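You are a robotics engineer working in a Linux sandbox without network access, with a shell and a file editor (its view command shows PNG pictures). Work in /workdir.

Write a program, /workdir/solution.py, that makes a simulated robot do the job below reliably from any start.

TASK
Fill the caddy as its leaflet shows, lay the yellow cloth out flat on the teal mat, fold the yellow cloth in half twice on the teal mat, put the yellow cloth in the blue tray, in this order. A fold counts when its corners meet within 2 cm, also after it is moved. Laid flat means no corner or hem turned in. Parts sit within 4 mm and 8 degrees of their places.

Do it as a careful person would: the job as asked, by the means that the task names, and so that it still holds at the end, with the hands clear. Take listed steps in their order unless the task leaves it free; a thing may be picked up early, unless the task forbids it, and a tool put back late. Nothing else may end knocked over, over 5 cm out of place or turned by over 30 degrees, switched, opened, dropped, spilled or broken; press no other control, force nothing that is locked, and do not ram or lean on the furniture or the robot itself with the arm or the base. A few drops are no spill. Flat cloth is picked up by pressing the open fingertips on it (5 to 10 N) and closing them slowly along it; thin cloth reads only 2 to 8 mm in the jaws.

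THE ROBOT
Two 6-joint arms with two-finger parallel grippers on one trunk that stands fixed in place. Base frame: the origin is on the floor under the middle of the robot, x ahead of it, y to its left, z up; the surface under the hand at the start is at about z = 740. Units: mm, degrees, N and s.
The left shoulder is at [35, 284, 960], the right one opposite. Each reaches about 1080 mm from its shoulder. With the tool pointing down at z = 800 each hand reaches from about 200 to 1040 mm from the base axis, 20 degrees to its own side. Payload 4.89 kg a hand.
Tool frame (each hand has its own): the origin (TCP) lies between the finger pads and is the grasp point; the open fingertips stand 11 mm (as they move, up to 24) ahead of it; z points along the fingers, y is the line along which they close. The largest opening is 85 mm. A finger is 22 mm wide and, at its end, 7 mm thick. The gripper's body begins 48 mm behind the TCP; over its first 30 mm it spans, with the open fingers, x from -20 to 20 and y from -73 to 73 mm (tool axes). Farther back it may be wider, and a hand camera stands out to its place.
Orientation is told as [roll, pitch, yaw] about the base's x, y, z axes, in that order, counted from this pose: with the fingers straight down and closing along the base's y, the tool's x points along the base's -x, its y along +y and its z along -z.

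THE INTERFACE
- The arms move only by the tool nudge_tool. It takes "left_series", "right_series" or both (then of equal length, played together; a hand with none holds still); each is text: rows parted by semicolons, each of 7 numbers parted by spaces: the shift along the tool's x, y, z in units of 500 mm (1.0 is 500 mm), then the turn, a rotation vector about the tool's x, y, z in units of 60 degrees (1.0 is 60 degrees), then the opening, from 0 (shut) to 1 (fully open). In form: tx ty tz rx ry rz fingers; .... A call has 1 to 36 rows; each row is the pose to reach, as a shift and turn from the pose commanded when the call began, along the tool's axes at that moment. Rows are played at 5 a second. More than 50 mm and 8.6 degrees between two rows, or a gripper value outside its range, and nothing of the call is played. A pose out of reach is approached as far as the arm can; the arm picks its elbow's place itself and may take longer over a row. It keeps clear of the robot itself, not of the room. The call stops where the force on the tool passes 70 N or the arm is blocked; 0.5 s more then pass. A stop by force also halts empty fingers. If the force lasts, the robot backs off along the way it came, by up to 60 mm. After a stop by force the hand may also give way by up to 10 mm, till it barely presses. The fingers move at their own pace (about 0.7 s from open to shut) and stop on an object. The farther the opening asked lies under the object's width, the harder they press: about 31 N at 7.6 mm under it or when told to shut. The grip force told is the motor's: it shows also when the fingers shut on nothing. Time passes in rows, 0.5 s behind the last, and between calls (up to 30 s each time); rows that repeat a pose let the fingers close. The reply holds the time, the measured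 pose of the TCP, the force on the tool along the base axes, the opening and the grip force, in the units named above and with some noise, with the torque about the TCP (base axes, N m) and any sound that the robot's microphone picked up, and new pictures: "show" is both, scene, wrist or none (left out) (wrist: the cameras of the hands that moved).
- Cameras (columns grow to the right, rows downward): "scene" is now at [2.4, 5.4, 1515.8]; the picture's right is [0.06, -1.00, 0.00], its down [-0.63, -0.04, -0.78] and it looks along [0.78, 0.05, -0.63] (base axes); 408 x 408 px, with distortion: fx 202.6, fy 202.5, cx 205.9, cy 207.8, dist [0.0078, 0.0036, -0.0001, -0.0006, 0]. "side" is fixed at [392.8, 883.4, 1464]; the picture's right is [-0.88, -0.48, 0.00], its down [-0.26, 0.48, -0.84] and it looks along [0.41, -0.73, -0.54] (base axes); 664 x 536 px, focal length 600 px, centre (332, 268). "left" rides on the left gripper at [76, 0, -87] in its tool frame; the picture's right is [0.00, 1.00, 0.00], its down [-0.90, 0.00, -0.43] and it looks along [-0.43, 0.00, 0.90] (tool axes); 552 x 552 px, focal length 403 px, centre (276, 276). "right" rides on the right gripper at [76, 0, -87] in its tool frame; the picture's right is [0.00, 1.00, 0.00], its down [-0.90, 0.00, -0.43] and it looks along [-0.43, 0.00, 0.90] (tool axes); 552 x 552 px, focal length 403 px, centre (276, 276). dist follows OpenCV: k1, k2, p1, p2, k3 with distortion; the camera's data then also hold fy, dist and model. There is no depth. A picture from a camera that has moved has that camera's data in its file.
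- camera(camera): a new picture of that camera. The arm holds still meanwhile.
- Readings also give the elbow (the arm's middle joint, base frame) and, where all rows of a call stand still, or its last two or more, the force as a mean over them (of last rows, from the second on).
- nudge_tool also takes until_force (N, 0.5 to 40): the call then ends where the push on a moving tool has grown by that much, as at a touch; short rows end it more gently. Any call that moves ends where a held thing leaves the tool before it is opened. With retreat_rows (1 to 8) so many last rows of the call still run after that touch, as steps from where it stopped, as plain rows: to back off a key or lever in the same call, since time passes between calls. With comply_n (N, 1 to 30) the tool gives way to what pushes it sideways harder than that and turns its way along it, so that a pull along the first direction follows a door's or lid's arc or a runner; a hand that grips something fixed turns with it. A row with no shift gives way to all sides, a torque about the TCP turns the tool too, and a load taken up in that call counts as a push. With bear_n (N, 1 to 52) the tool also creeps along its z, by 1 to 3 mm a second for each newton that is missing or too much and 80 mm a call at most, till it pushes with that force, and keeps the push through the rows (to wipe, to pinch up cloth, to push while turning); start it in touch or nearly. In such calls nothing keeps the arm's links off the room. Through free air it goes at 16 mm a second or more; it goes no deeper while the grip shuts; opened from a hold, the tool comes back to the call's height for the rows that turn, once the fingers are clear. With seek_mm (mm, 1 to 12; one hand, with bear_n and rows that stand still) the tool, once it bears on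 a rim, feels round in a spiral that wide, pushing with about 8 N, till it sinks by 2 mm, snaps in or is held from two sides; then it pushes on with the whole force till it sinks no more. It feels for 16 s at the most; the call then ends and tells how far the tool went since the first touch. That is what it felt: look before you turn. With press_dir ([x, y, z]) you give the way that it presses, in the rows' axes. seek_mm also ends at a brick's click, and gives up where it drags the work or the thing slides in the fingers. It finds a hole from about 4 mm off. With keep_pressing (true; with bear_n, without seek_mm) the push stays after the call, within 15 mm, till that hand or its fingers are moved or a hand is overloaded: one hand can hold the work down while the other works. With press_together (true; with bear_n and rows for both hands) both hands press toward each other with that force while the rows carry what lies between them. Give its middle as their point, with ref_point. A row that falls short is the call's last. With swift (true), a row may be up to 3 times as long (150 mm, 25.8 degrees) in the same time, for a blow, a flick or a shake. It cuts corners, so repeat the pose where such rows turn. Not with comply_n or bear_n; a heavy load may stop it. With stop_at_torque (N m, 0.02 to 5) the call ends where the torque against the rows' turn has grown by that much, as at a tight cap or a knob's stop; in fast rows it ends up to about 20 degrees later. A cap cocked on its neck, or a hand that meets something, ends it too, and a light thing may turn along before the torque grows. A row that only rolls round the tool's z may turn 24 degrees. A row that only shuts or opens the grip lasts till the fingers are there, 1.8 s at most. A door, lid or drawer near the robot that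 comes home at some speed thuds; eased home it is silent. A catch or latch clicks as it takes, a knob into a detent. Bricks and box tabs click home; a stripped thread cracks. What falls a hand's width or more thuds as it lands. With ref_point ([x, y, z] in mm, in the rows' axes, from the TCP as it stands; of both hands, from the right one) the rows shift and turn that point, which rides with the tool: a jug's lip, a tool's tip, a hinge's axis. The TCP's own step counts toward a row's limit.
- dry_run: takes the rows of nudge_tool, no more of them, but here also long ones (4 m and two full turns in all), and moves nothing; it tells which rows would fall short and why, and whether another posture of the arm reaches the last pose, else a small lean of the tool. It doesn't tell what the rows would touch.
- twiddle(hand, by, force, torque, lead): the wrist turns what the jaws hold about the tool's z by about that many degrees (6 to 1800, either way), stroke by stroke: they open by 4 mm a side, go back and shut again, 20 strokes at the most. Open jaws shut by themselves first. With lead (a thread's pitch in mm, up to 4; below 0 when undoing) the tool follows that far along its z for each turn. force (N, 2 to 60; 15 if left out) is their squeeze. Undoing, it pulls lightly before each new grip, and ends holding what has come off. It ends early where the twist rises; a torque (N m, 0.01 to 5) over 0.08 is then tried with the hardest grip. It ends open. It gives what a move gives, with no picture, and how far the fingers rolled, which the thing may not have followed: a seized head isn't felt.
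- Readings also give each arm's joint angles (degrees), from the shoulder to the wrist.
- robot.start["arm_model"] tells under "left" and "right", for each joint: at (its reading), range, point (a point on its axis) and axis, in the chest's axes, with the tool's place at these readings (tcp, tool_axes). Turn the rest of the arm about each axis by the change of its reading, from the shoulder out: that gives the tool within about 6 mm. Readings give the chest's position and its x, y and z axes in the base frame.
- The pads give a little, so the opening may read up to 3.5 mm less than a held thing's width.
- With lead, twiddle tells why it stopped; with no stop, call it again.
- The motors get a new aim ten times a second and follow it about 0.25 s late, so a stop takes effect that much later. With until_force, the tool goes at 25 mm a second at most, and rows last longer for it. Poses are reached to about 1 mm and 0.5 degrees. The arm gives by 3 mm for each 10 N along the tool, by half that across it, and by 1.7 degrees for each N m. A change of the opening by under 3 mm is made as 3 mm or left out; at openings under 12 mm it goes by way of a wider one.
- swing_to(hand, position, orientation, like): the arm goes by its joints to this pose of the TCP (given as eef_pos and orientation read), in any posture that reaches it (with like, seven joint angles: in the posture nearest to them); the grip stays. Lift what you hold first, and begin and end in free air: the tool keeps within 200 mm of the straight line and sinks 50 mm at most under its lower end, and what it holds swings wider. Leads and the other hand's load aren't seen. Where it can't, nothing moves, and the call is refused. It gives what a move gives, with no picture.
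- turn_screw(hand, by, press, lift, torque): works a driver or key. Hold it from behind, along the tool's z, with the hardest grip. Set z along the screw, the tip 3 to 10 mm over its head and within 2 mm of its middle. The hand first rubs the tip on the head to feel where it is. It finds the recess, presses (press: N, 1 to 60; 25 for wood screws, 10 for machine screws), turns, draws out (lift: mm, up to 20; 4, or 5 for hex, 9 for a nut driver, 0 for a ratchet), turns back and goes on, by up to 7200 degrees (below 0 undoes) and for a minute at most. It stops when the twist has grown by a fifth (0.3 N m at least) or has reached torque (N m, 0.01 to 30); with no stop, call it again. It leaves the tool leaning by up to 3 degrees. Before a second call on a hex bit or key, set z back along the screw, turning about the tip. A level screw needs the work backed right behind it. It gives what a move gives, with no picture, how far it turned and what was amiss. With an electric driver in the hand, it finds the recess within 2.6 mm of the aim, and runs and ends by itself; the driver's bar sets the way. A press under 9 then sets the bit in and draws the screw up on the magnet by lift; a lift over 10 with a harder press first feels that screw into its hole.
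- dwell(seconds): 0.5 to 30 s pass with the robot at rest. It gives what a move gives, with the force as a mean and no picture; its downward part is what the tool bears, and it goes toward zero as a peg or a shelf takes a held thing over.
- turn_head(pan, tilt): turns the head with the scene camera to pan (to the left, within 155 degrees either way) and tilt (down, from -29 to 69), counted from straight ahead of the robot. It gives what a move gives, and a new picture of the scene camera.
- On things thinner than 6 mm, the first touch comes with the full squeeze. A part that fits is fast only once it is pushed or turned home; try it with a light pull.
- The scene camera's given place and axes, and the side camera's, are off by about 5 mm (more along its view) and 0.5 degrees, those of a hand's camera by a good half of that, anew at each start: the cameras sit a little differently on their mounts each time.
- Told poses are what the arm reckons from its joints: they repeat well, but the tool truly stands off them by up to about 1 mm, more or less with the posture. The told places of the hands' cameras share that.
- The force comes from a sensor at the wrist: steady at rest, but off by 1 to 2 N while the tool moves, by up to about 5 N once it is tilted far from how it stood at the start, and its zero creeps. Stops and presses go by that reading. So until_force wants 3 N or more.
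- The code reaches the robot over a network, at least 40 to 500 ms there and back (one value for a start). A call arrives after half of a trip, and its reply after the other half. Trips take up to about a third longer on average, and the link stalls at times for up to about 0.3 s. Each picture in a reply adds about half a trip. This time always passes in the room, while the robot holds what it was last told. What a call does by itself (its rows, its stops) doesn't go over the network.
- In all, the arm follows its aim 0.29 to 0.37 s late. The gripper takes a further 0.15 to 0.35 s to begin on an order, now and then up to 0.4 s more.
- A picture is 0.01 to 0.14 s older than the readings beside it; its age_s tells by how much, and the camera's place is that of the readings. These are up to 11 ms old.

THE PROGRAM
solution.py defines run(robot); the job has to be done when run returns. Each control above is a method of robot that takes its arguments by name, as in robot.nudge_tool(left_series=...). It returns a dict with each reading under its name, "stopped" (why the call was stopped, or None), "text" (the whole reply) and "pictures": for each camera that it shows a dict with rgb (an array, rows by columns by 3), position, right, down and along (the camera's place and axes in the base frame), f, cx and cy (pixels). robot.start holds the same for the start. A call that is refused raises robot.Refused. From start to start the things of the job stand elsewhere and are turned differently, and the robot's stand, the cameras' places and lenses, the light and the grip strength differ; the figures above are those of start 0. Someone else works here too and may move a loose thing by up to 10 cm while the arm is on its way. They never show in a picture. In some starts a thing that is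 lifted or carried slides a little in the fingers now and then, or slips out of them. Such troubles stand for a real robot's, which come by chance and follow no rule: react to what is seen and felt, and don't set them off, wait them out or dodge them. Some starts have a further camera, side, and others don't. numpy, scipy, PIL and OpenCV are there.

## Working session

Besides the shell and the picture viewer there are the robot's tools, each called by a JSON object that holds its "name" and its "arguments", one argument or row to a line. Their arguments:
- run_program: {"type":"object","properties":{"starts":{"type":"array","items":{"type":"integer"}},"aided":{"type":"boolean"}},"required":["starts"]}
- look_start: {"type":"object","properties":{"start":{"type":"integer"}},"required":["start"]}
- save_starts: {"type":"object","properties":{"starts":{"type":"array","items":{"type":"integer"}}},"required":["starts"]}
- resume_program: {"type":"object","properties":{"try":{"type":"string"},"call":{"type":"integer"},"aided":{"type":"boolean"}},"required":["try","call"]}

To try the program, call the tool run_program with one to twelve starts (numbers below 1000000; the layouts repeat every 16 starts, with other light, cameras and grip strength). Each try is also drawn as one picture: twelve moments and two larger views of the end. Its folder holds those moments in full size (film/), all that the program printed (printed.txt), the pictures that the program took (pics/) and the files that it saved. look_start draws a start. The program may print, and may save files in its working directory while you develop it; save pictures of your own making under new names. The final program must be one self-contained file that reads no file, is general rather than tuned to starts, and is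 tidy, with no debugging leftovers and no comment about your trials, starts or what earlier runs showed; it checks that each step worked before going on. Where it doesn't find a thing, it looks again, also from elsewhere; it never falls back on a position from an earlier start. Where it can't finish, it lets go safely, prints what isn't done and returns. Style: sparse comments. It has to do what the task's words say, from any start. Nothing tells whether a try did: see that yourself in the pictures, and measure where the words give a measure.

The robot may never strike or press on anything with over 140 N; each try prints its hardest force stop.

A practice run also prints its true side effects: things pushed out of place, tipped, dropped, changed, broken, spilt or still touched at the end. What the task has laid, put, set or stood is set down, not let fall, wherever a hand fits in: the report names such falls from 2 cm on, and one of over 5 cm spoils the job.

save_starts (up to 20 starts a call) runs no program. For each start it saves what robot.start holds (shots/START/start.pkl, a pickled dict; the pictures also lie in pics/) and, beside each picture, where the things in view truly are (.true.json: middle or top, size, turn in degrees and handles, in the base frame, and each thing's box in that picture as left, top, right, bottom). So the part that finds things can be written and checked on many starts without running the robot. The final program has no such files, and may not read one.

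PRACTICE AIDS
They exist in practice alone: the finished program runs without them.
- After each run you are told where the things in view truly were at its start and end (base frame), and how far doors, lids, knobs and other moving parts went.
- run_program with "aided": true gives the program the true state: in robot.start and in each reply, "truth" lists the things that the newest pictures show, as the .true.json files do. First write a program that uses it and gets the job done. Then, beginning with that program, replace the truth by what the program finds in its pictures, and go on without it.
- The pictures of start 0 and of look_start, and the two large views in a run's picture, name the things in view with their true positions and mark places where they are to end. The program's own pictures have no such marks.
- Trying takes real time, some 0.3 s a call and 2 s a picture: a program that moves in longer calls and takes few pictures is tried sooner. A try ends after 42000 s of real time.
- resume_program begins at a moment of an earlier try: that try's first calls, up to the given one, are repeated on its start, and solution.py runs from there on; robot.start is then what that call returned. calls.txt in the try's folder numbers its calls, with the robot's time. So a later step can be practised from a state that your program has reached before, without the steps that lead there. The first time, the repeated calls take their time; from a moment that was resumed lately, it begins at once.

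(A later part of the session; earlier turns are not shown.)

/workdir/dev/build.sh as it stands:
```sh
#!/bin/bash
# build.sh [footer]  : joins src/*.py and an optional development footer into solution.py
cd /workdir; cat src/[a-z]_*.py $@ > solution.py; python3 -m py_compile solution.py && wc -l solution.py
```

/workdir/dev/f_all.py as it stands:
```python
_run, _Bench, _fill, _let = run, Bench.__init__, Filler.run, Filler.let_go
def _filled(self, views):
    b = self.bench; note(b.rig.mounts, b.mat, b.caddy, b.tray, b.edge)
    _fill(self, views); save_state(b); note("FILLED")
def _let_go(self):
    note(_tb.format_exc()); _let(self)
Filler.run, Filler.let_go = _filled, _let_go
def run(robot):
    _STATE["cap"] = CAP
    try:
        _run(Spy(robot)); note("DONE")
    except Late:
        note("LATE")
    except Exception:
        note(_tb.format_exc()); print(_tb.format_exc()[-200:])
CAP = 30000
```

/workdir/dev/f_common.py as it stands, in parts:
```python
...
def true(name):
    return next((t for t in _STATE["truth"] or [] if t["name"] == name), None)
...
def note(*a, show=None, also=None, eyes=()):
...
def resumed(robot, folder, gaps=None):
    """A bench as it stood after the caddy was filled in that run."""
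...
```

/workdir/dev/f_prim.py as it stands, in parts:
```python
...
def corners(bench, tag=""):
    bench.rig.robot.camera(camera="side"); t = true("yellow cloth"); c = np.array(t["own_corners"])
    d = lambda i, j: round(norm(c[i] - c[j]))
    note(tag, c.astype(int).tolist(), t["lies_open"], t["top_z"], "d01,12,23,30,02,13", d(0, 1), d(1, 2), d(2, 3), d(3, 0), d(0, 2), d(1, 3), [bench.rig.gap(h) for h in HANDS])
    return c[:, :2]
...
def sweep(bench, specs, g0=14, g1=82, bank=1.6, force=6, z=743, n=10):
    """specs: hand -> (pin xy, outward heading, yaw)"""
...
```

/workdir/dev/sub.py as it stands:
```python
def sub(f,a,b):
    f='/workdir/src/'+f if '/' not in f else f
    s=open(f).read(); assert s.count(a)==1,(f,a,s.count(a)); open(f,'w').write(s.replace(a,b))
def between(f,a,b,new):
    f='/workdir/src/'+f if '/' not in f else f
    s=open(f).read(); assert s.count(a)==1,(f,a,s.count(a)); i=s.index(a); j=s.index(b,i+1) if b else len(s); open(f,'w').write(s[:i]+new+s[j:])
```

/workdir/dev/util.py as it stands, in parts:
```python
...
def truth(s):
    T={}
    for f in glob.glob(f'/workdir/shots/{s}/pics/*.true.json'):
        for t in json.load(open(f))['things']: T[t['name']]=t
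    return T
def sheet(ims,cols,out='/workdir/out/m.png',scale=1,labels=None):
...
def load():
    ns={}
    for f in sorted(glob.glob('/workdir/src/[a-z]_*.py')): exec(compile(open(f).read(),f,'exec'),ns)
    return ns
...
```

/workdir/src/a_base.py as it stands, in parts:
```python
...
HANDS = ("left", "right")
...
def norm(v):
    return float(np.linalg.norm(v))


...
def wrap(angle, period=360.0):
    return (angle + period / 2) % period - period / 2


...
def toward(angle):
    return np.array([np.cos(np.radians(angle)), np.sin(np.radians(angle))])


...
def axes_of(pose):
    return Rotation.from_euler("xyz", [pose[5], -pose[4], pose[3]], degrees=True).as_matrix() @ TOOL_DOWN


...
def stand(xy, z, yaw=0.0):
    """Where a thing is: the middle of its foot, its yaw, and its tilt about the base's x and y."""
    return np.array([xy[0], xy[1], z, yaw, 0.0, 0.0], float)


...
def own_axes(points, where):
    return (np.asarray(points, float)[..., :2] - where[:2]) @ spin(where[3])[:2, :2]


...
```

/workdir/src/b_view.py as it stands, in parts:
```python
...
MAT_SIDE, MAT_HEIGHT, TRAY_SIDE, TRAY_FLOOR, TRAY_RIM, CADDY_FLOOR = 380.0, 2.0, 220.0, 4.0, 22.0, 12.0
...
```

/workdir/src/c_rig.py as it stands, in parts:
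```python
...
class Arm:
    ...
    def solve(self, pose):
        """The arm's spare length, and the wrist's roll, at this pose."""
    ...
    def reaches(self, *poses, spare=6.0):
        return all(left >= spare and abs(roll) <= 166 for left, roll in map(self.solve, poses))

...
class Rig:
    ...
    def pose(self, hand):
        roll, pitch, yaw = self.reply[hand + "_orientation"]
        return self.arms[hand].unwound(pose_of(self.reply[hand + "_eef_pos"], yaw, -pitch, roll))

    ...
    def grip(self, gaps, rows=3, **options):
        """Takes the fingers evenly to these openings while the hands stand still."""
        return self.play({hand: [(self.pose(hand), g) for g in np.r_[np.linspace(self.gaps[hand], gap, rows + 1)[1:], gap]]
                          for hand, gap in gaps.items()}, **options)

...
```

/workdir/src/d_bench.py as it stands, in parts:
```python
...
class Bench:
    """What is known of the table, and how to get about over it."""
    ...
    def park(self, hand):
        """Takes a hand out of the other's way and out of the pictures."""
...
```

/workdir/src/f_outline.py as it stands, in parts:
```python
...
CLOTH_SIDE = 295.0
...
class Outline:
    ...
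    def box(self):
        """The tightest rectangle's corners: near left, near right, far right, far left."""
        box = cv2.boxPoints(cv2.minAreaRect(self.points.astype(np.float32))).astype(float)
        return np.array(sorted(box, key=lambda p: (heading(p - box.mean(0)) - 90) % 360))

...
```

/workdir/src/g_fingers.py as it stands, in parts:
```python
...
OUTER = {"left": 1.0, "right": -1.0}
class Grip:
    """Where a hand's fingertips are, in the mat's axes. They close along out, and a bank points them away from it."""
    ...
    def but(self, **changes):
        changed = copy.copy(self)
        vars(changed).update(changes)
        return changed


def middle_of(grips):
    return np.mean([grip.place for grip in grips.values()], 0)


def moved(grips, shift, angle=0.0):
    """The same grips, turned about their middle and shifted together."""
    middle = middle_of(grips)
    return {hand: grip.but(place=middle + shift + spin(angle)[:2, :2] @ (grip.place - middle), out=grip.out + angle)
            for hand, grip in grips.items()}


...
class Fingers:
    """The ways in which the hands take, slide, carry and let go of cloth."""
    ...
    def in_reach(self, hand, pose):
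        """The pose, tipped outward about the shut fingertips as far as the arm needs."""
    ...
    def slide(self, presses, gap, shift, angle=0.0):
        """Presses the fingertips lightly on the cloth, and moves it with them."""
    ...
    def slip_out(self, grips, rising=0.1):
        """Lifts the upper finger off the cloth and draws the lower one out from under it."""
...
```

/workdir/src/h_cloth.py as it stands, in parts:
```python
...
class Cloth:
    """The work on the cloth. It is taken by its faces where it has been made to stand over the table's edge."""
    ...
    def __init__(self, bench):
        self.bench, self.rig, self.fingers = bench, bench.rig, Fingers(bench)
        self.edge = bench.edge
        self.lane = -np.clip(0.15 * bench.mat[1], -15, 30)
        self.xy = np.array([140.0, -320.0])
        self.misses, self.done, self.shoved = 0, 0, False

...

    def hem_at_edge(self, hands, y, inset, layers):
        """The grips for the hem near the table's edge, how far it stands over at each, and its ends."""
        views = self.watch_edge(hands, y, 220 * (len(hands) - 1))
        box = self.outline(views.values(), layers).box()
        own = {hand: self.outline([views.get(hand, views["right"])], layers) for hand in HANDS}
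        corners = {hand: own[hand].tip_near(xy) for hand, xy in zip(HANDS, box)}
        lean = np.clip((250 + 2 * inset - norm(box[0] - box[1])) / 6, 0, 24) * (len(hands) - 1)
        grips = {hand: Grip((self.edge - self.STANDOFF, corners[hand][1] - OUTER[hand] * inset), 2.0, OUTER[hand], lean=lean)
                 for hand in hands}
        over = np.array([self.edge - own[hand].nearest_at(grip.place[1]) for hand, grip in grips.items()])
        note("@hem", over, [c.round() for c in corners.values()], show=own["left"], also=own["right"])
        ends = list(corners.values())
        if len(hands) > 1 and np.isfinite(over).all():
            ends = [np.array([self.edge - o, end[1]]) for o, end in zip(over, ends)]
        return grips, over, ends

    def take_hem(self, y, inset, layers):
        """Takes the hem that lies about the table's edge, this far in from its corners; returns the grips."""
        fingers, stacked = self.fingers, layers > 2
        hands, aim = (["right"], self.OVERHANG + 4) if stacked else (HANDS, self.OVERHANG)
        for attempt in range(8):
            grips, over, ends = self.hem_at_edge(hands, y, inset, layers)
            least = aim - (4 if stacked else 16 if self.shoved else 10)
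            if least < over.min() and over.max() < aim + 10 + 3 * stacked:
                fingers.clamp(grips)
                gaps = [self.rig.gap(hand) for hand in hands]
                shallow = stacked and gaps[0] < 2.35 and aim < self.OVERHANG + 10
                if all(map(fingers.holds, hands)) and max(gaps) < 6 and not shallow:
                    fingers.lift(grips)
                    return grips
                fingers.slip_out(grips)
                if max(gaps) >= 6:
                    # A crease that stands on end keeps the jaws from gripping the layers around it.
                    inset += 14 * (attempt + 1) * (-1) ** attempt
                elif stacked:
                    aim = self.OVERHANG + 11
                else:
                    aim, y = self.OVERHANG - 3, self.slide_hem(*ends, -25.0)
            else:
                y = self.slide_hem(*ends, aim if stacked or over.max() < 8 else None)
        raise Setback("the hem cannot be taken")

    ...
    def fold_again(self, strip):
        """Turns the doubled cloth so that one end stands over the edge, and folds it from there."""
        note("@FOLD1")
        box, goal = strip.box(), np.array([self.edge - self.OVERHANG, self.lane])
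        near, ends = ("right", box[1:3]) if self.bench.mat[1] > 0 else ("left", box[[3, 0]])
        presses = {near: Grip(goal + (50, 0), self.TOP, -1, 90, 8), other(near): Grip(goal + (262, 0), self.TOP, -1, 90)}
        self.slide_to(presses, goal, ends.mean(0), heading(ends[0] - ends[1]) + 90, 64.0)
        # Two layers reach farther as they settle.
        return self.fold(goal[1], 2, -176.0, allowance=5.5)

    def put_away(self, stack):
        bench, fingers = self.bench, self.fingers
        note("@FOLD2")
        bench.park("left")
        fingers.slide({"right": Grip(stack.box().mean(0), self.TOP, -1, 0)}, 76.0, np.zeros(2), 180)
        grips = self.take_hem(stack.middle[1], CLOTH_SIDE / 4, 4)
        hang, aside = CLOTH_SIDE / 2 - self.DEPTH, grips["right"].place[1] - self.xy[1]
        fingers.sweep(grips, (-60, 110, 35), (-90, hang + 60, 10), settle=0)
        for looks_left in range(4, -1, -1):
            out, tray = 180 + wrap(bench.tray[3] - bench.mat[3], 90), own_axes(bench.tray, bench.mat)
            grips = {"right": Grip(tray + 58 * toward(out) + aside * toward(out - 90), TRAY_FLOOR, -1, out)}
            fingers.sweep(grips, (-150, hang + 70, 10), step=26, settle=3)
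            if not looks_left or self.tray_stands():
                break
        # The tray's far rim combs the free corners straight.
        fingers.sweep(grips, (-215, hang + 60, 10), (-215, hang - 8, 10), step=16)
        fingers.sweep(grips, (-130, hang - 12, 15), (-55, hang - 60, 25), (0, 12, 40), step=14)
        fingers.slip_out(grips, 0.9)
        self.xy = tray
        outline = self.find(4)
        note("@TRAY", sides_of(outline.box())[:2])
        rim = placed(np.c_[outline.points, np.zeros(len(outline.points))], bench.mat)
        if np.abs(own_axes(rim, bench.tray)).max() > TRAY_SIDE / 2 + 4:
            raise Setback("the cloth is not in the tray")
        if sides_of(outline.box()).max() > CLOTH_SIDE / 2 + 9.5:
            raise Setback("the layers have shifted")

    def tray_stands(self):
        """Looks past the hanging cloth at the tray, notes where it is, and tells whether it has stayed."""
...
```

```bash
cd /workdir/dev && python3 - <<'E'
from sub import *
f='/workdir/src/h_cloth.py'
sub(f,'''    def take_hem(self, y, inset, layers):
        """Takes the hem that lies about the table's edge, this far in from its corners; returns the grips."""
        fingers, stacked = self.fingers, layers > 2
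        hands, aim = (["right"], self.OVERHANG + 4) if stacked else (HANDS, self.OVERHANG)
        for attempt in range(8):
''','''    def take_hem(self, y, inset, layers, dodges=(14, 24, -6)):
        """Takes the hem that lies about the table's edge, this far in from its corners; returns the grips."""
        fingers, stacked = self.fingers, layers > 2
        hands, aim = (["right"], self.OVERHANG + 4) if stacked else (HANDS, self.OVERHANG)
        others = itertools.cycle(inset + np.array(dodges))
        for _ in range(8):
'''.replace("dodges","asides"))
sub(f,'''                    inset += 14 * (attempt + 1) * (-1) ** attempt
''','''                    inset = next(others)
''')
sub(f,'''        self.xy = np.array([140.0, -320.0])
''','''        self.turned_forward = "right" if bench.mat[1] > 0 else "left"
        self.xy = np.array([140.0, -320.0])
'''.replace("turned_forward","near_end"))
sub(f,'''        near, ends = ("right", box[1:3]) if self.bench.mat[1] > 0 else ("left", box[[3, 0]])
''','''        near, ends = self.near_end, box[1:3] if self.near_end == "right" else box[[3, 0]]
''')
sub(f,'''        grips = self.take_hem(stack.middle[1], CLOTH_SIDE / 4, 4)
''','''        # Held off its middle, the longer side curls in; that should not be the one with the free corners.
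        grips = self.take_hem(stack.middle[1], CLOTH_SIDE / 4, 4, OUTER[self.near_end] * np.array([22, 11, 30, -11]))
''')
sub(f,'''        # The tray's far rim combs the free corners straight.
        fingers.sweep(grips, (-215, hang + 60, 10), (-215, hang - 8, 10), step=16)
        fingers.sweep(grips, (-130, hang - 12, 15), (-55, hang - 60, 25), (0, 12, 40), step=14)
''','''        # The free corners stay off the table, and the tray's far rim combs them straight.
        fingers.sweep(grips, (-225, hang + 60, 10), (-225, hang + 16, 10), step=16)
        fingers.sweep(grips, (-160, hang + 8, 12), (-120, hang - 12, 15), (-55, hang - 60, 25), (0, 12, 40), step=14)
''')
E
cd ..; cat > dev/v.py <<'E'
FOLDER, ASIDE = "057_start57", 0
def VARIANTS(h):
    old = [([(-215, h + 60, 10), (-215, h - 8, 10)], 16), ([(-130, h - 12, 15), (-55, h - 60, 25), (0, 12, 40)], 14)]
    A = [([(-225, h + 60, 10), (-225, h + 16, 10)], 16), ([(-160, h + 8, 12), (-120, h - 12, 15), (-55, h - 60, 25), (0, 12, 40)], 14)]
    E = [([(-235, h + 60, 10), (-235, h + 12, 10)], 16), ([(-185, h - 2, 12), (-125, h - 12, 15), (-55, h - 60, 25), (0, 12, 40)], 14)]
    return [("E", E), ("A", A), ("E2", E), ("old", old)]
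E
dev/build.sh dev/f_common.py dev/v.py dev/f_tray.py
```

```text
2239 solution.py
```

{"name": "resume_program", "arguments": {
  "try": "057_start57",
  "call": 342,
  "aided": true
}}

```text
start 57: the program ran to its end; ended at 906 s after 33 calls; force stops 0; side effects: none; picture: runs/060_start57/film.png
truly, at the start (base frame, mm): pouring caddy middle [871.0, 410.0, 762.0], turned 151.0 degrees; three-well mould middle [885.0, -43.0, 750.0], turned -154.0 degrees; pink silicone cup middle [823.0, 49.0, 773.0], turned -89.0 degrees; pink mica pot middle [836.0, 208.0, 762.0], turned -71.0 degrees; pink stirring rod middle [677.0, 318.0, 800.0], turned 17.0 degrees; white silicone cup middle [763.0, -40.0, 773.0], turned -80.0 degrees; white mica pot middle [896.0, 91.0, 762.0], turned 126.0 degrees; white stirring rod middle [661.0, 372.0, 800.0], turned 17.0 degrees; yellow cloth middle [960.0, -227.0, 759.0], its own corners [[908.0, -252.0, 744.0], [992.0, -316.0, 742.0], [963.0, -274.0, 775.0], [976.0, -96.0, 741.0]], 27% lying open; teal mat top [820.0, 100.0, 742.0], turned -90.0 degrees; pour tray top [730.0, -235.0, 744.0], turned -90.0 degrees; blue tray middle [730.0, -235.0, 751.0], turned -90.0 degrees; rod block middle [669.0, 345.0, 757.0], turned -73.0 degrees
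truly, at the end (base frame, mm): pouring caddy middle [871.0, 410.0, 762.0], turned 151.0 degrees; three-well mould middle [893.0, 452.0, 760.0], turned 151.0 degrees; pink silicone cup middle [919.0, 336.0, 783.0], turned -76.0 degrees; pink mica pot middle [969.0, 410.0, 772.0], turned -60.0 degrees; pink stirring rod middle [868.0, 355.0, 807.0], turned 27.0 degrees; white silicone cup middle [782.0, 411.0, 783.0], turned -47.0 degrees; white mica pot middle [818.0, 493.0, 772.0], turned 137.0 degrees; white stirring rod middle [826.0, 378.0, 807.0], turned 38.0 degrees; yellow cloth middle [727.0, -236.0, 747.0], its own corners [[802.0, -306.0, 745.0], [798.0, -308.0, 745.0], [790.0, -311.0, 745.0], [801.0, -290.0, 749.0]], 26% lying open; teal mat top [820.0, 100.0, 742.0], turned -90.0 degrees; pour tray top [730.0, -235.0, 744.0], turned -90.0 degrees; blue tray middle [730.0, -235.0, 751.0], turned -90.0 degrees; rod block middle [670.0, 345.0, 757.0], turned -74.0 degrees
```

```bash
cd /workdir && grep apart $(ls -d runs/*_start57 | tail -1)/log.txt | cut -d']' -f2- | cut -c1-120
```

```text
 clamped apart 7 T -134,-79,4 -132,-78,3 -132,-77,2 -137,-79,6 [-252 -9 3] | 
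 E hung apart 32 T 22,-393,72 17,-394,74 1,-392,79 29,-378,77 [3 -335 212] | 
  (-235, 150.5, 10) apart 32 T 106,-394,15 101,-396,17 84,-392,21 113,-378,20 [86 -335 155] | 
  (0, 12, 40) apart 21 T -19,-404,4 -23,-406,4 -33,-411,4 -21,-394,8 [-150 -334 16] | 
 A hung apart 31 T 15,-397,73 9,-397,75 -5,-396,79 22,-382,77 [2 -334 212] | 
  (-225, 154.5, 10) apart 31 T 91,-398,18 85,-399,20 69,-396,24 97,-383,23 [76 -336 158] | 
  (0, 12, 40) apart 23 T -18,-404,4 -22,-406,4 -32,-410,4 -19,-391,8 [-149 -336 16] | 
 E2 hung apart 30 T 15,-397,72 9,-398,74 -8,-390,78 21,-381,77 [1 -334 212] | 
  (-235, 150.5, 10) apart 29 T 101,-397,14 95,-398,16 79,-390,19 107,-381,18 [86 -335 154] | 
  (0, 12, 40) apart 25 T -18,-405,4 -24,-408,4 -32,-411,4 -19,-390,8 [-149 -335 17] | 
 old hung apart 28 T 15,-397,73 9,-399,75 -5,-390,78 22,-382,77 [1 -335 213] | 
  (-215, 130.5, 10) apart 31 T 86,-398,0 75,-400,0 60,-391,0 89,-380,-1 [66 -335 135] | 
  (0, 12, 40) apart 26 T -18,-405,4 -22,-407,4 -30,-410,4 -18,-387,8 [-149 -335 16] | 
 left apart 24 T -18,-405,4 -22,-407,4 -30,-410,4 -19,-389,8 [-181 -335 126] | 
```

```bash
cd /workdir/dev && python3 - <<'E'
from util import *
import pickle
globals().update(load())
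class R: start=pickle.load(open('/workdir/shots/0/start.pkl','rb'))
b=Bench(R); F=Fingers(b)
print(sorted(round(truth(s)['teal mat']['top'][1]) for s in range(16)) if glob.glob('/workdir/shots/3/pics/*.true.json') else 'no truth')
for y0 in (100,50,0,-50,-100,-200):
    b.mat=stand((820,y0),740); out=[]
    for along,z,bank in ((150,208,10),(225,198,10),(225,154,10),(120,126,15),(55,78,25),(0,12,40),(-38,110,40)):
        p=F.pose(Grip((-90-58+along,-335+50),4,1,lean=24,bank=bank),0,z); q=F.in_reach('left',p)
        out.append((round(np.degrees(np.arccos(min(1,axes_of(p)[:,2]@axes_of(q)[:,2])))),round(b.rig.arms['left'].solve(q)[0])))
    print(y0,out)
E
sed -n 80,200p mock.py
```

```text
[-200, 0, 0, 0, 0, 50, 100, 100, 100, 100, 100, 150, 200, 200, 200, 200]
100 [(0, 21), (14, 20), (12, 16), (0, 78), (0, 160), (0, 220), (0, 252)]
50 [(6, 17), (23, 18), (20, 15), (0, 47), (0, 126), (0, 182), (0, 212)]
0 [(15, 19), (35, 10), (35, 11), (0, 14), (0, 89), (0, 143), (0, 171)]
-50 [(26, 18), (35, -23), (35, -22), (12, 19), (0, 52), (0, 103), (0, 130)]
-100 [(32, -6), (35, -56), (35, -56), (27, 14), (0, 13), (0, 62), (0, 87)]
-200 [(32, -81), (32, -131), (32, -130), (30, -59), (24, -24), (12, -13), (9, 14)]
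    sd=C.set_down
    def set_down():
        if sys.exc_info()[0]: traceback.print_exc(limit=-2); raise SystemExit
        sd()
    C.set_down=set_down
    t=time.time(); C.run(); b.park('right'); print('\nstart',start,y0,'ok',m.n,round(m.t),round(time.time()-t))
    for k,v in m.bad.items(): print('   ',*k,v)
if __name__=='__main__':
    for s in sys.argv[1].split(','): one(int(s))
```

```bash
cd /workdir/dev && cp -r ../src old/src_060 && python3 - <<'E'
from sub import *
f='/workdir/src/h_cloth.py'
sub(f,'''    def take_hem(self, y, inset, layers, asides=(14, 24, -6)):''','''    def take_hem(self, y, inset, layers, hands=HANDS, asides=(14, 24, -6)):''')
sub(f,'''        hands, aim = (["right"], self.OVERHANG + 4) if stacked else (HANDS, self.OVERHANG)
        others = itertools.cycle(inset + np.array(asides))
''','''        aim, insets = self.OVERHANG + 4 * stacked, dict.fromkeys(hands, inset)
        others = {hand: itertools.cycle(inset + np.array(asides)) for hand in hands}
''')
sub(f,'self.hem_at_edge(hands, y, inset, layers)','self.hem_at_edge(y, insets, layers)')
sub(f,'gaps[0] < 2.35','min(gaps) < 2.35')
sub(f,'''                    inset = next(others)
''','''                    insets.update({hand: next(others[hand]) for hand, gap in zip(hands, gaps) if gap >= 6})
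''')
sub(f,'''    def hem_at_edge(self, hands, y, inset, layers):
        """The grips for the hem near the table's edge, how far it stands over at each, and its ends."""
''','''    def hem_at_edge(self, y, insets, layers):
        """The grips for the hem near the table's edge, how far it stands over at each, and its ends."""
        hands = list(insets)
''')
sub(f,'''(250 + 2 * inset - norm''','''(250 + sum(insets.values()) - norm''')
sub(f,'''OUTER[hand], lean=lean)
                 for hand in hands}''','''OUTER[hand], lean=lean)
                 for hand, inset in insets.items()}''')
between(f,'''    def put_away(self, stack):''','''        fingers.slip_out(grips, 0.9)''','''    def take_stack(self, y):
        """Takes the folded cloth by its crease, with both hands if they reach the tray: from one, its sides curl in."""
        farthest = Grip(own_axes(self.bench.tray, self.bench.mat) + (160, 50), TRAY_FLOOR, 1, lean=24.0, bank=-30.0)
        if self.rig.arms["left"].reaches(self.fingers.pose(farthest, 0, CLOTH_SIDE / 2), spare=-5):
            return self.take_hem(y, self.INSET, 4, HANDS, (-12, 12))
        return self.take_hem(y, CLOTH_SIDE / 4, 4, ["right"], OUTER[self.near_end] * np.array([22, 11, 30, -11]))

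    def put_away(self, stack):
        bench, fingers = self.bench, self.fingers
        note("@FOLD2")
        bench.park("left")
        fingers.slide({"right": Grip(stack.box().mean(0), self.TOP, -1, 0)}, 76.0, np.zeros(2), 180)
        self.lay_in_tray(self.take_stack(stack.middle[1]))

    def lay_in_tray(self, grips):
        bench, fingers = self.bench, self.fingers
        hang, aside = CLOTH_SIDE / 2 - self.DEPTH, middle_of(grips)[1] - self.xy[1]
        grips = {hand: grip.but(z=TRAY_FLOOR) for hand, grip in grips.items()}
        fingers.sweep(grips, (-60, 110, 35), (-90, hang + 60, 10), settle=0)
        for looks_left in range(4, -1, -1):
            out, tray = 180 + wrap(bench.tray[3] - bench.mat[3], 90), own_axes(bench.tray, bench.mat)
            end = tray + 58 * toward(out) + aside * toward(out - 90)
            grips = moved(grips, end - middle_of(grips), out - grips["right"].out)
            fingers.sweep(grips, (-150, hang + 70, -5), step=26, settle=3)
            if not looks_left or self.tray_stands():
                break
        # The free corners stay off the table, and the tray's far rim combs them straight.
        fingers.sweep(grips, (-215, hang + 60, -20), (-215, hang + 20 - 5 * len(grips), -20), step=16)
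        fingers.sweep(grips, (-160, hang + 6, -5), (-120, hang - 12, 10), (-55, hang - 60, 25), (0, 12, 40), step=14)
''')
E
sed -n '/def take_stack/,/def tray_stands/p' ../src/h_cloth.py | tail -22; python3 mock.py 0,6,11 2>&1 | cut -c1-200 | grep -v '^slide'
```

```text
        fingers.sweep(grips, (-60, 110, 35), (-90, hang + 60, 10), settle=0)
        for looks_left in range(4, -1, -1):
            out, tray = 180 + wrap(bench.tray[3] - bench.mat[3], 90), own_axes(bench.tray, bench.mat)
            end = tray + 58 * toward(out) + aside * toward(out - 90)
            grips = moved(grips, end - middle_of(grips), out - grips["right"].out)
            fingers.sweep(grips, (-150, hang + 70, -5), step=26, settle=3)
            if not looks_left or self.tray_stands():
                break
        # The free corners stay off the table, and the tray's far rim combs them straight.
        fingers.sweep(grips, (-215, hang + 60, -20), (-215, hang + 20 - 5 * len(grips), -20), step=16)
        fingers.sweep(grips, (-160, hang + 6, -5), (-120, hang - 12, 10), (-55, hang - 60, 25), (0, 12, 40), step=14)
        fingers.slip_out(grips, 0.9)
        self.xy = tray
        outline = self.find(4)
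        note("@TRAY", sides_of(outline.box())[:2])
        rim = placed(np.c_[outline.points, np.zeros(len(outline.points))], bench.mat)
        if np.abs(own_axes(rim, bench.tray)).max() > TRAY_SIDE / 2 + 4:
            raise Setback("the cloth is not in the tray")
        if sides_of(outline.box()).max() > CLOTH_SIDE / 2 + 9.5:
            raise Setback("the layers have shifted")

    def tray_stands(self):
start 0 0.0 ok 191 507 6
    hands y_flat:310/take_hem:234/slide_hem:183/slide_to:190/slide:130 28
    hands flat:310/take_hem:216/hem_at_edge:196/watch_edge:85/watch:79 28
    hands fold:350/take_hem:216/hem_at_edge:196/watch_edge:85/watch:79 34
    roomright put_away:406/lay_in_tray:423/slip_out:204 7
start 6 200.0 ok 190 507 6
    hands y_flat:310/take_hem:234/slide_hem:183/slide_to:190/slide:130 28
    hands flat:310/take_hem:216/hem_at_edge:196/watch_edge:85/watch:79 28
    hands fold:350/take_hem:216/hem_at_edge:196/watch_edge:85/watch:79 34
    roomright put_away:406/lay_in_tray:423/slip_out:204 7
start 11 -200.0 ok 191 509 6
    hands y_flat:310/take_hem:234/slide_hem:183/slide_to:190/slide:130 28
    hands flat:310/take_hem:216/hem_at_edge:196/watch_edge:85/watch:79 28
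    hands fold:350/take_hem:216/hem_at_edge:196/watch_edge:85/watch:79 34
    roomleft fold_again:392/fold:372/sweep:175 6
    roomright put_away:406/lay_in_tray:423/slip_out:204 7
```

```bash
cd /workdir/dev && for s in 0 6 11; do python3 mock.py $s v 2>&1 | grep -A12 FOLD2 | grep under; done; cd ..; cat > dev/f_tray2.py <<'E'
_note = note
def note(*a, **k):
    _note(*a, **k)
    if str(a[0]).startswith("@"):
        c = np.array(true("yellow cloth")["own_corners"]); _note("apart", round(max(norm(p - q) for p in c for q in c)))
def run(robot):
    try:
        bench = resumed(robot, FOLDER); c = Cloth(bench); c.shoved = True
        c.lay_in_tray(c.take_stack(c.lane))
    except Exception:
        note(_tb.format_exc()); print(_tb.format_exc()[-300:])
E
echo 'FOLDER = "057_start57"' > dev/v.py; dev/build.sh dev/f_common.py dev/v.py dev/f_tray2.py
```

```text
@@under [array([-243.        ,    1.25000966])]
@@under [array([-243.        ,  -28.74999034])]
@@under [array([-243.        ,   16.25000966])]
2234 solution.py
```

{"name": "resume_program", "arguments": {
  "try": "057_start57",
  "call": 338,
  "aided": true
}}

```text
start 57: the program ran to its end; ended at 871 s after 24 calls; force stops 0; side effects: none; picture: runs/061_start57/film.png
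truly, at the start (base frame, mm): pouring caddy middle [871.0, 410.0, 762.0], turned 151.0 degrees; three-well mould middle [885.0, -43.0, 750.0], turned -154.0 degrees; pink silicone cup middle [823.0, 49.0, 773.0], turned -89.0 degrees; pink mica pot middle [836.0, 208.0, 762.0], turned -71.0 degrees; pink stirring rod middle [677.0, 318.0, 800.0], turned 17.0 degrees; white silicone cup middle [763.0, -40.0, 773.0], turned -80.0 degrees; white mica pot middle [896.0, 91.0, 762.0], turned 126.0 degrees; white stirring rod middle [661.0, 372.0, 800.0], turned 17.0 degrees; yellow cloth middle [960.0, -227.0, 759.0], its own corners [[908.0, -252.0, 744.0], [992.0, -316.0, 742.0], [963.0, -274.0, 775.0], [976.0, -96.0, 741.0]], 27% lying open; teal mat top [820.0, 100.0, 742.0], turned -90.0 degrees; pour tray top [730.0, -235.0, 744.0], turned -90.0 degrees; blue tray middle [730.0, -235.0, 751.0], turned -90.0 degrees; rod block middle [669.0, 345.0, 757.0], turned -73.0 degrees
truly, at the end (base frame, mm): pouring caddy middle [871.0, 410.0, 762.0], turned 151.0 degrees; three-well mould middle [893.0, 452.0, 760.0], turned 151.0 degrees; pink silicone cup middle [919.0, 336.0, 783.0], turned -76.0 degrees; pink mica pot middle [969.0, 410.0, 772.0], turned -60.0 degrees; pink stirring rod middle [868.0, 355.0, 807.0], turned 27.0 degrees; white silicone cup middle [782.0, 411.0, 783.0], turned -47.0 degrees; white mica pot middle [818.0, 493.0, 772.0], turned 137.0 degrees; white stirring rod middle [826.0, 378.0, 807.0], turned 38.0 degrees; yellow cloth middle [726.0, -230.0, 747.0], its own corners [[803.0, -297.0, 745.0], [796.0, -304.0, 745.0], [786.0, -308.0, 745.0], [799.0, -293.0, 749.0]], 27% lying open; teal mat top [820.0, 100.0, 742.0], turned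 -90.0 degrees; pour tray top [730.0, -235.0, 744.0], turned -90.0 degrees; blue tray middle [730.0, -235.0, 751.0], turned -90.0 degrees; rod block middle [670.0, 345.0, 757.0], turned -74.0 degrees
```

```bash
cd /workdir && cat $(ls -d runs/*_start57 | tail -1)/log.txt | cut -d']' -f2- | sed 's/ o=.*//' | cut -c1-190
```

```text
 @hem [28] [[-269, 64], [-266, -83]] | T -118,-81,4 -116,-79,4 -116,-79,2 -122,-81,6
 apart 7 | 
 @@under [[-243.5, -9 ]] | T -118,-81,4 -116,-79,4 -116,-79,2 -122,-81,6
 apart 7 | 
 @@scooped | T -118,-81,4 -116,-79,3 -116,-79,2 -121,-81,6
 apart 7 | 
 @@clamped [3.3] | T -123,-82,4 -121,-80,3 -122,-80,2 -127,-82,6
 apart 7 | 
 swept (-8, 45, 55) [(3.3, [-236, -9, 46])] | 
 swept (-90, 198.5, 10) [(3.0, [-153, -10, 203])] | 
 @@swept (-150, 208.5, -5) [(3.0, [1, -329, 213])] | T -9,-387,70 -30,-385,77 -33,-399,87 0,-379,76
 apart 40 | 
 @tray [0.1 -0.9 0 -0 0 0 ] (1.0, 0.73) | T -8,-387,70 -25,-388,76 -29,-401,87 0,-379,76
 apart 38 | 
 @@swept (-215, 153.5, -20) [(3.0, [67, -329, 158])] | T 56,-385,15 41,-388,21 38,-401,32 64,-377,20
 apart 37 | 
 @@swept (0, 12, 40) [(3.0, [-149, -329, 16])] | T -17,-396,5 -25,-403,4 -34,-407,4 -21,-391,8
 apart 21 | 
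 @find 2 0.24 | T -17,-396,4 -24,-403,4 -34,-407,4 -21,-392,8
 apart 20 | 
 @TRAY [154.6 148.6] | T -17,-396,4 -24,-403,4 -34,-407,4 -21,-392,8
 apart 20 | 
```

```bash
cd /workdir/dev && python3 - <<'E'
from util import *
import pickle
globals().update(load())
class R: start=pickle.load(open('/workdir/shots/0/start.pkl','rb'))
b=Bench(R); F=Fingers(b)
for y0 in (200,100,0):
    b.mat=stand((820,y0),740)
    for along,z in ((215,198),(215,148),(195,148),(150,208)):
        print(y0,along,z,[(bank,lean,*np.round(b.rig.arms['left'].solve(F.pose(Grip((-90-58+along,-335+54),4,1,lean=lean,bank=bank),0,z))).astype(int).tolist()) for lean in (24,) for bank in (10,-5,-20,-30,-40)])
b.tray=stand((730,-335),740); print(own_axes(b.tray,b.mat))
E
grep -n -A6 "def take_stack" ../src/h_cloth.py; grep -n -A8 "def take_hem" ../src/h_cloth.py
```

```text
200 215 198 [(10, 24, 21, -71), (-5, 24, -38, -72), (-20, 24, -99, -73), (-30, 24, -138, -75), (-40, 24, -176, -77)]
200 215 148 [(10, 24, 32, -71), (-5, 24, -26, -72), (-20, 24, -87, -73), (-30, 24, -127, -75), (-40, 24, -166, -77)]
200 195 148 [(10, 24, 49, -71), (-5, 24, -8, -71), (-20, 24, -69, -73), (-30, 24, -109, -75), (-40, 24, -148, -77)]
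200 150 208 [(10, 24, 74, -70), (-5, 24, 16, -70), (-20, 24, -43, -72), (-30, 24, -82, -74), (-40, 24, -119, -76)]
100 215 198 [(10, 24, -28, -65), (-5, 24, -82, -66), (-20, 24, -139, -67), (-30, 24, -177, -69), (-40, 24, -213, -72)]
100 215 148 [(10, 24, -18, -65), (-5, 24, -71, -66), (-20, 24, -128, -67), (-30, 24, -166, -69), (-40, 24, -203, -72)]
100 195 148 [(10, 24, -1, -65), (-5, 24, -54, -65), (-20, 24, -111, -67), (-30, 24, -148, -69), (-40, 24, -186, -71)]
100 150 208 [(10, 24, 23, -64), (-5, 24, -30, -64), (-20, 24, -86, -66), (-30, 24, -122, -68), (-40, 24, -158, -70)]
0 215 198 [(10, 24, -84, -60), (-5, 24, -135, -60), (-20, 24, -187, -62), (-30, 24, -223, -64), (-40, 24, -257, -66)]
0 215 148 [(10, 24, -75, -60), (-5, 24, -125, -60), (-20, 24, -177, -62), (-30, 24, -213, -64), (-40, 24, -248, -66)]
0 195 148 [(10, 24, -59, -59), (-5, 24, -108, -59), (-20, 24, -161, -61), (-30, 24, -196, -63), (-40, 24, -231, -66)]
0 150 208 [(10, 24, -36, -58), (-5, 24, -85, -58), (-20, 24, -136, -60), (-30, 24, -170, -62), (-40, 24, -204, -65)]
[ -90. -335.]
394:    def take_stack(self, y):
395-        """Takes the folded cloth by its crease, with both hands if they reach the tray: from one, its sides curl in."""
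396-        farthest = Grip(own_axes(self.bench.tray, self.bench.mat) + (160, 50), TRAY_FLOOR, 1, lean=24.0, bank=-30.0)
397-        if self.rig.arms["left"].reaches(self.fingers.pose(farthest, 0, CLOTH_SIDE / 2), spare=-5):
398-            return self.take_hem(y, self.INSET, 4, HANDS, (-12, 12))
399-        return self.take_hem(y, CLOTH_SIDE / 4, 4, ["right"], OUTER[self.near_end] * np.array([22, 11, 30, -11]))
400-
210:    def take_hem(self, y, inset, layers, hands=HANDS, asides=(14, 24, -6)):
211-        """Takes the hem that lies about the table's edge, this far in from its corners; returns the grips."""
212-        fingers, stacked = self.fingers, layers > 2
213-        aim, insets = self.OVERHANG + 4 * stacked, dict.fromkeys(hands, inset)
214-        others = {hand: itertools.cycle(inset + np.array(asides)) for hand in hands}
215-        for _ in range(8):
216-            grips, over, ends = self.hem_at_edge(y, insets, layers)
217-            least = aim - (4 if stacked else 16 if self.shoved else 10)
218-            if least < over.min() and over.max() < aim + 10 + 3 * stacked:
```

```bash
cd /workdir/dev && python3 - <<'E'
from sub import *
f='/workdir/src/h_cloth.py'
sub(f,'+ (160, 50), TRAY_FLOOR, 1, lean=24.0, bank=-30.0)','+ (150, 50), TRAY_FLOOR, 1, lean=24.0, bank=35.0)')
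sub(f,'spare=-5):','spare=-15):')
sub(f,'''        grips = {hand: grip.but(z=TRAY_FLOOR) for hand, grip in grips.items()}
''','''        bank, far, droop = (35, -208, 5) if len(grips) > 1 else (10, -225, 16)
        grips = {hand: grip.but(z=TRAY_FLOOR) for hand, grip in grips.items()}
''')
sub(f,'(-150, hang + 70, -5)','(-150, hang + 70, bank)')
sub(f,'(-215, hang + 60, -20), (-215, hang + 20 - 5 * len(grips), -20), step=16)','(far, hang + 50, bank), (far, hang + droop, bank), step=16)')
sub(f,'(-160, hang + 6, -5), (-120, hang - 12, 10), (-55, hang - 60, 25)','(-160, hang + droop / 2, bank), (-120, hang - 12, bank), (-55, hang - 60, 30)')
E
python3 mock.py 0,6,11 2>&1 | cut -c1-200 | grep -v '^slide\|flat:\|fold:'; cd ..; dev/build.sh dev/f_common.py dev/v.py dev/f_tray2.py
```

```text
start 0 0.0 ok 198 524 6
    hands _stack:398/take_hem:234/slide_hem:183/slide_to:190/slide:130 32
    roomleft put_away:406/lay_in_tray:424/slip_out:204 7
    roomright put_away:406/lay_in_tray:424/slip_out:204 7
start 6 200.0 ok 197 526 7
    hands _stack:398/take_hem:234/slide_hem:183/slide_to:190/slide:130 33
    roomleft put_away:406/lay_in_tray:424/slip_out:204 7
    roomright put_away:406/lay_in_tray:424/slip_out:204 7
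start 11 -200.0 ok 191 509 6
    roomright put_away:406/lay_in_tray:424/slip_out:204 7
2235 solution.py
```

{"name": "resume_program", "arguments": {
  "try": "057_start57",
  "call": 338,
  "aided": true
}}

```text
start 57: the program ran to its end; ended at 889 s after 32 calls; force stops 0; side effects: none; picture: runs/062_start57/film.png
truly, at the start (base frame, mm): pouring caddy middle [871.0, 410.0, 762.0], turned 151.0 degrees; three-well mould middle [885.0, -43.0, 750.0], turned -154.0 degrees; pink silicone cup middle [823.0, 49.0, 773.0], turned -89.0 degrees; pink mica pot middle [836.0, 208.0, 762.0], turned -71.0 degrees; pink stirring rod middle [677.0, 318.0, 800.0], turned 17.0 degrees; white silicone cup middle [763.0, -40.0, 773.0], turned -80.0 degrees; white mica pot middle [896.0, 91.0, 762.0], turned 126.0 degrees; white stirring rod middle [661.0, 372.0, 800.0], turned 17.0 degrees; yellow cloth middle [960.0, -227.0, 759.0], its own corners [[908.0, -252.0, 744.0], [992.0, -316.0, 742.0], [963.0, -274.0, 775.0], [976.0, -96.0, 741.0]], 27% lying open; teal mat top [820.0, 100.0, 742.0], turned -90.0 degrees; pour tray top [730.0, -235.0, 744.0], turned -90.0 degrees; blue tray middle [730.0, -235.0, 751.0], turned -90.0 degrees; rod block middle [669.0, 345.0, 757.0], turned -73.0 degrees
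truly, at the end (base frame, mm): pouring caddy middle [871.0, 410.0, 762.0], turned 151.0 degrees; three-well mould middle [893.0, 452.0, 760.0], turned 151.0 degrees; pink silicone cup middle [919.0, 336.0, 783.0], turned -76.0 degrees; pink mica pot middle [969.0, 410.0, 772.0], turned -60.0 degrees; pink stirring rod middle [868.0, 355.0, 807.0], turned 27.0 degrees; white silicone cup middle [782.0, 411.0, 783.0], turned -47.0 degrees; white mica pot middle [818.0, 493.0, 772.0], turned 137.0 degrees; white stirring rod middle [826.0, 378.0, 807.0], turned 38.0 degrees; yellow cloth middle [728.0, -232.0, 746.0], its own corners [[799.0, -303.0, 746.0], [801.0, -301.0, 746.0], [797.0, -302.0, 745.0], [796.0, -303.0, 749.0]], 27% lying open; teal mat top [820.0, 100.0, 742.0], turned -90.0 degrees; pour tray top [730.0, -235.0, 744.0], turned -90.0 degrees; blue tray middle [730.0, -235.0, 751.0], turned -90.0 degrees; rod block middle [670.0, 345.0, 757.0], turned -74.0 degrees
```

```bash
cd /workdir && cat $(ls -d runs/*_start57 | tail -1)/log.txt | cut -d']' -f2- | sed 's/ o=.*//' | cut -c1-190
```

```text
 @hem [28.1 26.7] [[-268, 72], [-266, -86]] | T -118,-81,4 -116,-79,4 -116,-79,2 -122,-81,6
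 apart 7 | 
 @@under [[-243.5, 51.8], [-243.5, -66.4]] | T -118,-81,4 -116,-79,4 -116,-79,2 -122,-81,6
 apart 7 | 
 @@scooped | T -118,-81,4 -116,-79,3 -116,-79,2 -122,-81,6
 apart 7 | 
 @@clamped [3.0, 4.1] | T -120,-82,4 -118,-80,3 -119,-80,2 -125,-82,6
 apart 8 | 
 swept (-8, 45, 55) [(3.0, [-235, 52, 49]), (3.7, [-236, -66, 48])] | 
 swept (-90, 198.5, 10) [(3.0, [-153, 51, 207]), (3.7, [-153, -67, 208])] | 
 @@swept (-150, 208.5, 35) [(3.0, [0, -269, 217]), (3.7, [1, -386, 215])] | T 17,-399,84 14,-397,81 9,-399,82 24,-401,91
 apart 18 | 
 @tray [-0.4 -2.2 0 -0.1 0 0 ] (1.0, 0.26) | T 14,-399,84 11,-397,81 5,-399,82 22,-401,91
 apart 19 | 
 @@swept (-208, 143.5, 35) [(3.0, [59, -268, 151]), (3.7, [60, -386, 151])] | T 75,-401,21 71,-398,17 63,-400,18 82,-401,27
 apart 21 | 
 @@swept (0, 12, 40) [(3.0, [-149, -268, 20]), (3.7, [-149, -387, 20])] | T -21,-402,5 -19,-400,5 -23,-401,4 -25,-402,8
 apart 7 | 
 @find 2 0.24 | T -21,-402,5 -19,-400,5 -23,-401,4 -24,-402,8
 apart 6 | 
 @TRAY [148.3 148.3] | T -21,-402,5 -19,-400,5 -23,-401,4 -24,-402,8
 apart 6 | 
```

```bash
cd /workdir/dev && python3 - <<'E'
from sub import *
f='/workdir/src/h_cloth.py'
sub(f,'(-150, hang + 70, bank)','(-40, hang + 90, 10)')
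E
cd ..; dev/build.sh dev/f_common.py dev/v.py dev/f_tray2.py
```

```text
2235 solution.py
```

{"name": "resume_program", "arguments": {
  "try": "057_start57",
  "call": 338,
  "aided": true
}}

```text
start 57: the program ran to its end; ended at 890 s after 32 calls; force stops 0; side effects: none; picture: runs/063_start57/film.png
truly, at the start (base frame, mm): pouring caddy middle [871.0, 410.0, 762.0], turned 151.0 degrees; three-well mould middle [885.0, -43.0, 750.0], turned -154.0 degrees; pink silicone cup middle [823.0, 49.0, 773.0], turned -89.0 degrees; pink mica pot middle [836.0, 208.0, 762.0], turned -71.0 degrees; pink stirring rod middle [677.0, 318.0, 800.0], turned 17.0 degrees; white silicone cup middle [763.0, -40.0, 773.0], turned -80.0 degrees; white mica pot middle [896.0, 91.0, 762.0], turned 126.0 degrees; white stirring rod middle [661.0, 372.0, 800.0], turned 17.0 degrees; yellow cloth middle [960.0, -227.0, 759.0], its own corners [[908.0, -252.0, 744.0], [992.0, -316.0, 742.0], [963.0, -274.0, 775.0], [976.0, -96.0, 741.0]], 27% lying open; teal mat top [820.0, 100.0, 742.0], turned -90.0 degrees; pour tray top [730.0, -235.0, 744.0], turned -90.0 degrees; blue tray middle [730.0, -235.0, 751.0], turned -90.0 degrees; rod block middle [669.0, 345.0, 757.0], turned -73.0 degrees
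truly, at the end (base frame, mm): pouring caddy middle [871.0, 410.0, 762.0], turned 151.0 degrees; three-well mould middle [893.0, 452.0, 760.0], turned 151.0 degrees; pink silicone cup middle [919.0, 336.0, 783.0], turned -76.0 degrees; pink mica pot middle [969.0, 410.0, 772.0], turned -60.0 degrees; pink stirring rod middle [868.0, 355.0, 807.0], turned 27.0 degrees; white silicone cup middle [782.0, 411.0, 783.0], turned -47.0 degrees; white mica pot middle [818.0, 493.0, 772.0], turned 137.0 degrees; white stirring rod middle [826.0, 378.0, 807.0], turned 38.0 degrees; yellow cloth middle [728.0, -231.0, 746.0], its own corners [[801.0, -301.0, 746.0], [801.0, -299.0, 745.0], [797.0, -301.0, 745.0], [796.0, -302.0, 749.0]], 26% lying open; teal mat top [820.0, 100.0, 742.0], turned -90.0 degrees; pour tray top [730.0, -235.0, 744.0], turned -90.0 degrees; blue tray middle [730.0, -235.0, 751.0], turned -90.0 degrees; rod block middle [670.0, 345.0, 757.0], turned -74.0 degrees
```

```bash
cd /workdir && R=$(ls -d runs/*_start57 | tail -1); grep -A1 '@tray\|@TRAY' $R/log.txt | cut -d']' -f2- | sed 's/ o=.*//' | cut -c1-190; cd dev; python3 - <<E
from util import *
f=sorted(glob.glob('/workdir/$R/pics/*.png'))[-7:-1]; sheet(f,3,scale=.7,labels=[x.split('/')[-1] for x in f])
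E
```

```text
 @tray [0.3 -1.6 0 -0 0 0 ] (1.0, 0.65) | T -106,-399,101 -108,-397,99 -111,-400,102 -98,-400,107
 apart 14 | 
--
 @TRAY [148 148] | T -19,-400,5 -19,-398,4 -23,-400,4 -24,-401,8
 apart 7 | 
```

View /workdir/out/m.png

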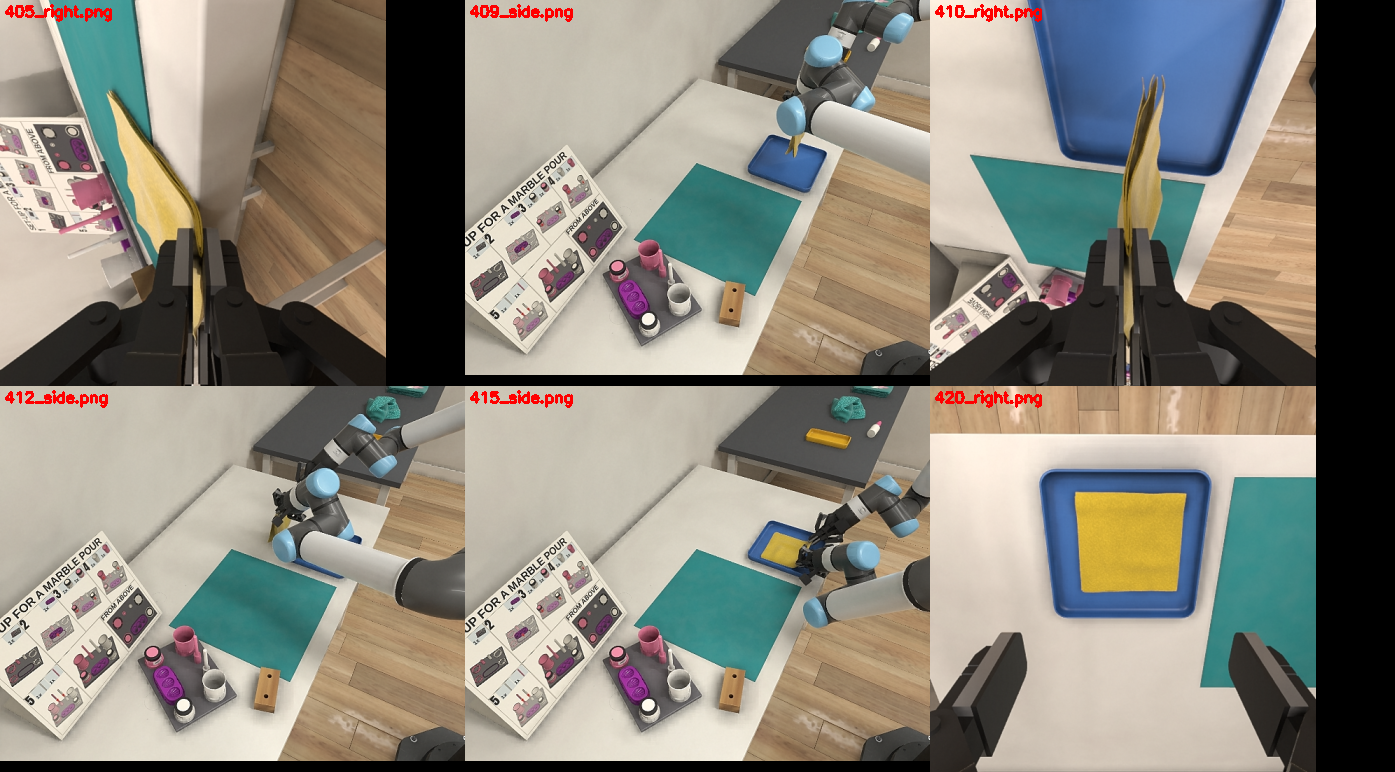

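```bash
cd /workdir && (cd dev; python3 mock.py 0,6,11 2>&1 | cut -c1-200 | grep -v '^slide\|flat:\|fold:'); dev/build.sh dev/f_common.py dev/f_all.py; cp -r src dev/old/src_064
```

```text
start 0 0.0 ok 198 525 8
    hands _stack:398/take_hem:234/slide_hem:183/slide_to:190/slide:130 32
    roomleft put_away:406/lay_in_tray:424/slip_out:204 7
    roomright put_away:406/lay_in_tray:424/slip_out:204 7
start 6 200.0 ok 197 527 9
    hands _stack:398/take_hem:234/slide_hem:183/slide_to:190/slide:130 33
    roomleft put_away:406/lay_in_tray:424/slip_out:204 7
    roomright put_away:406/lay_in_tray:424/slip_out:204 7
start 11 -200.0 ok 191 511 8
    roomright put_away:406/lay_in_tray:424/slip_out:204 7
2239 solution.py
```

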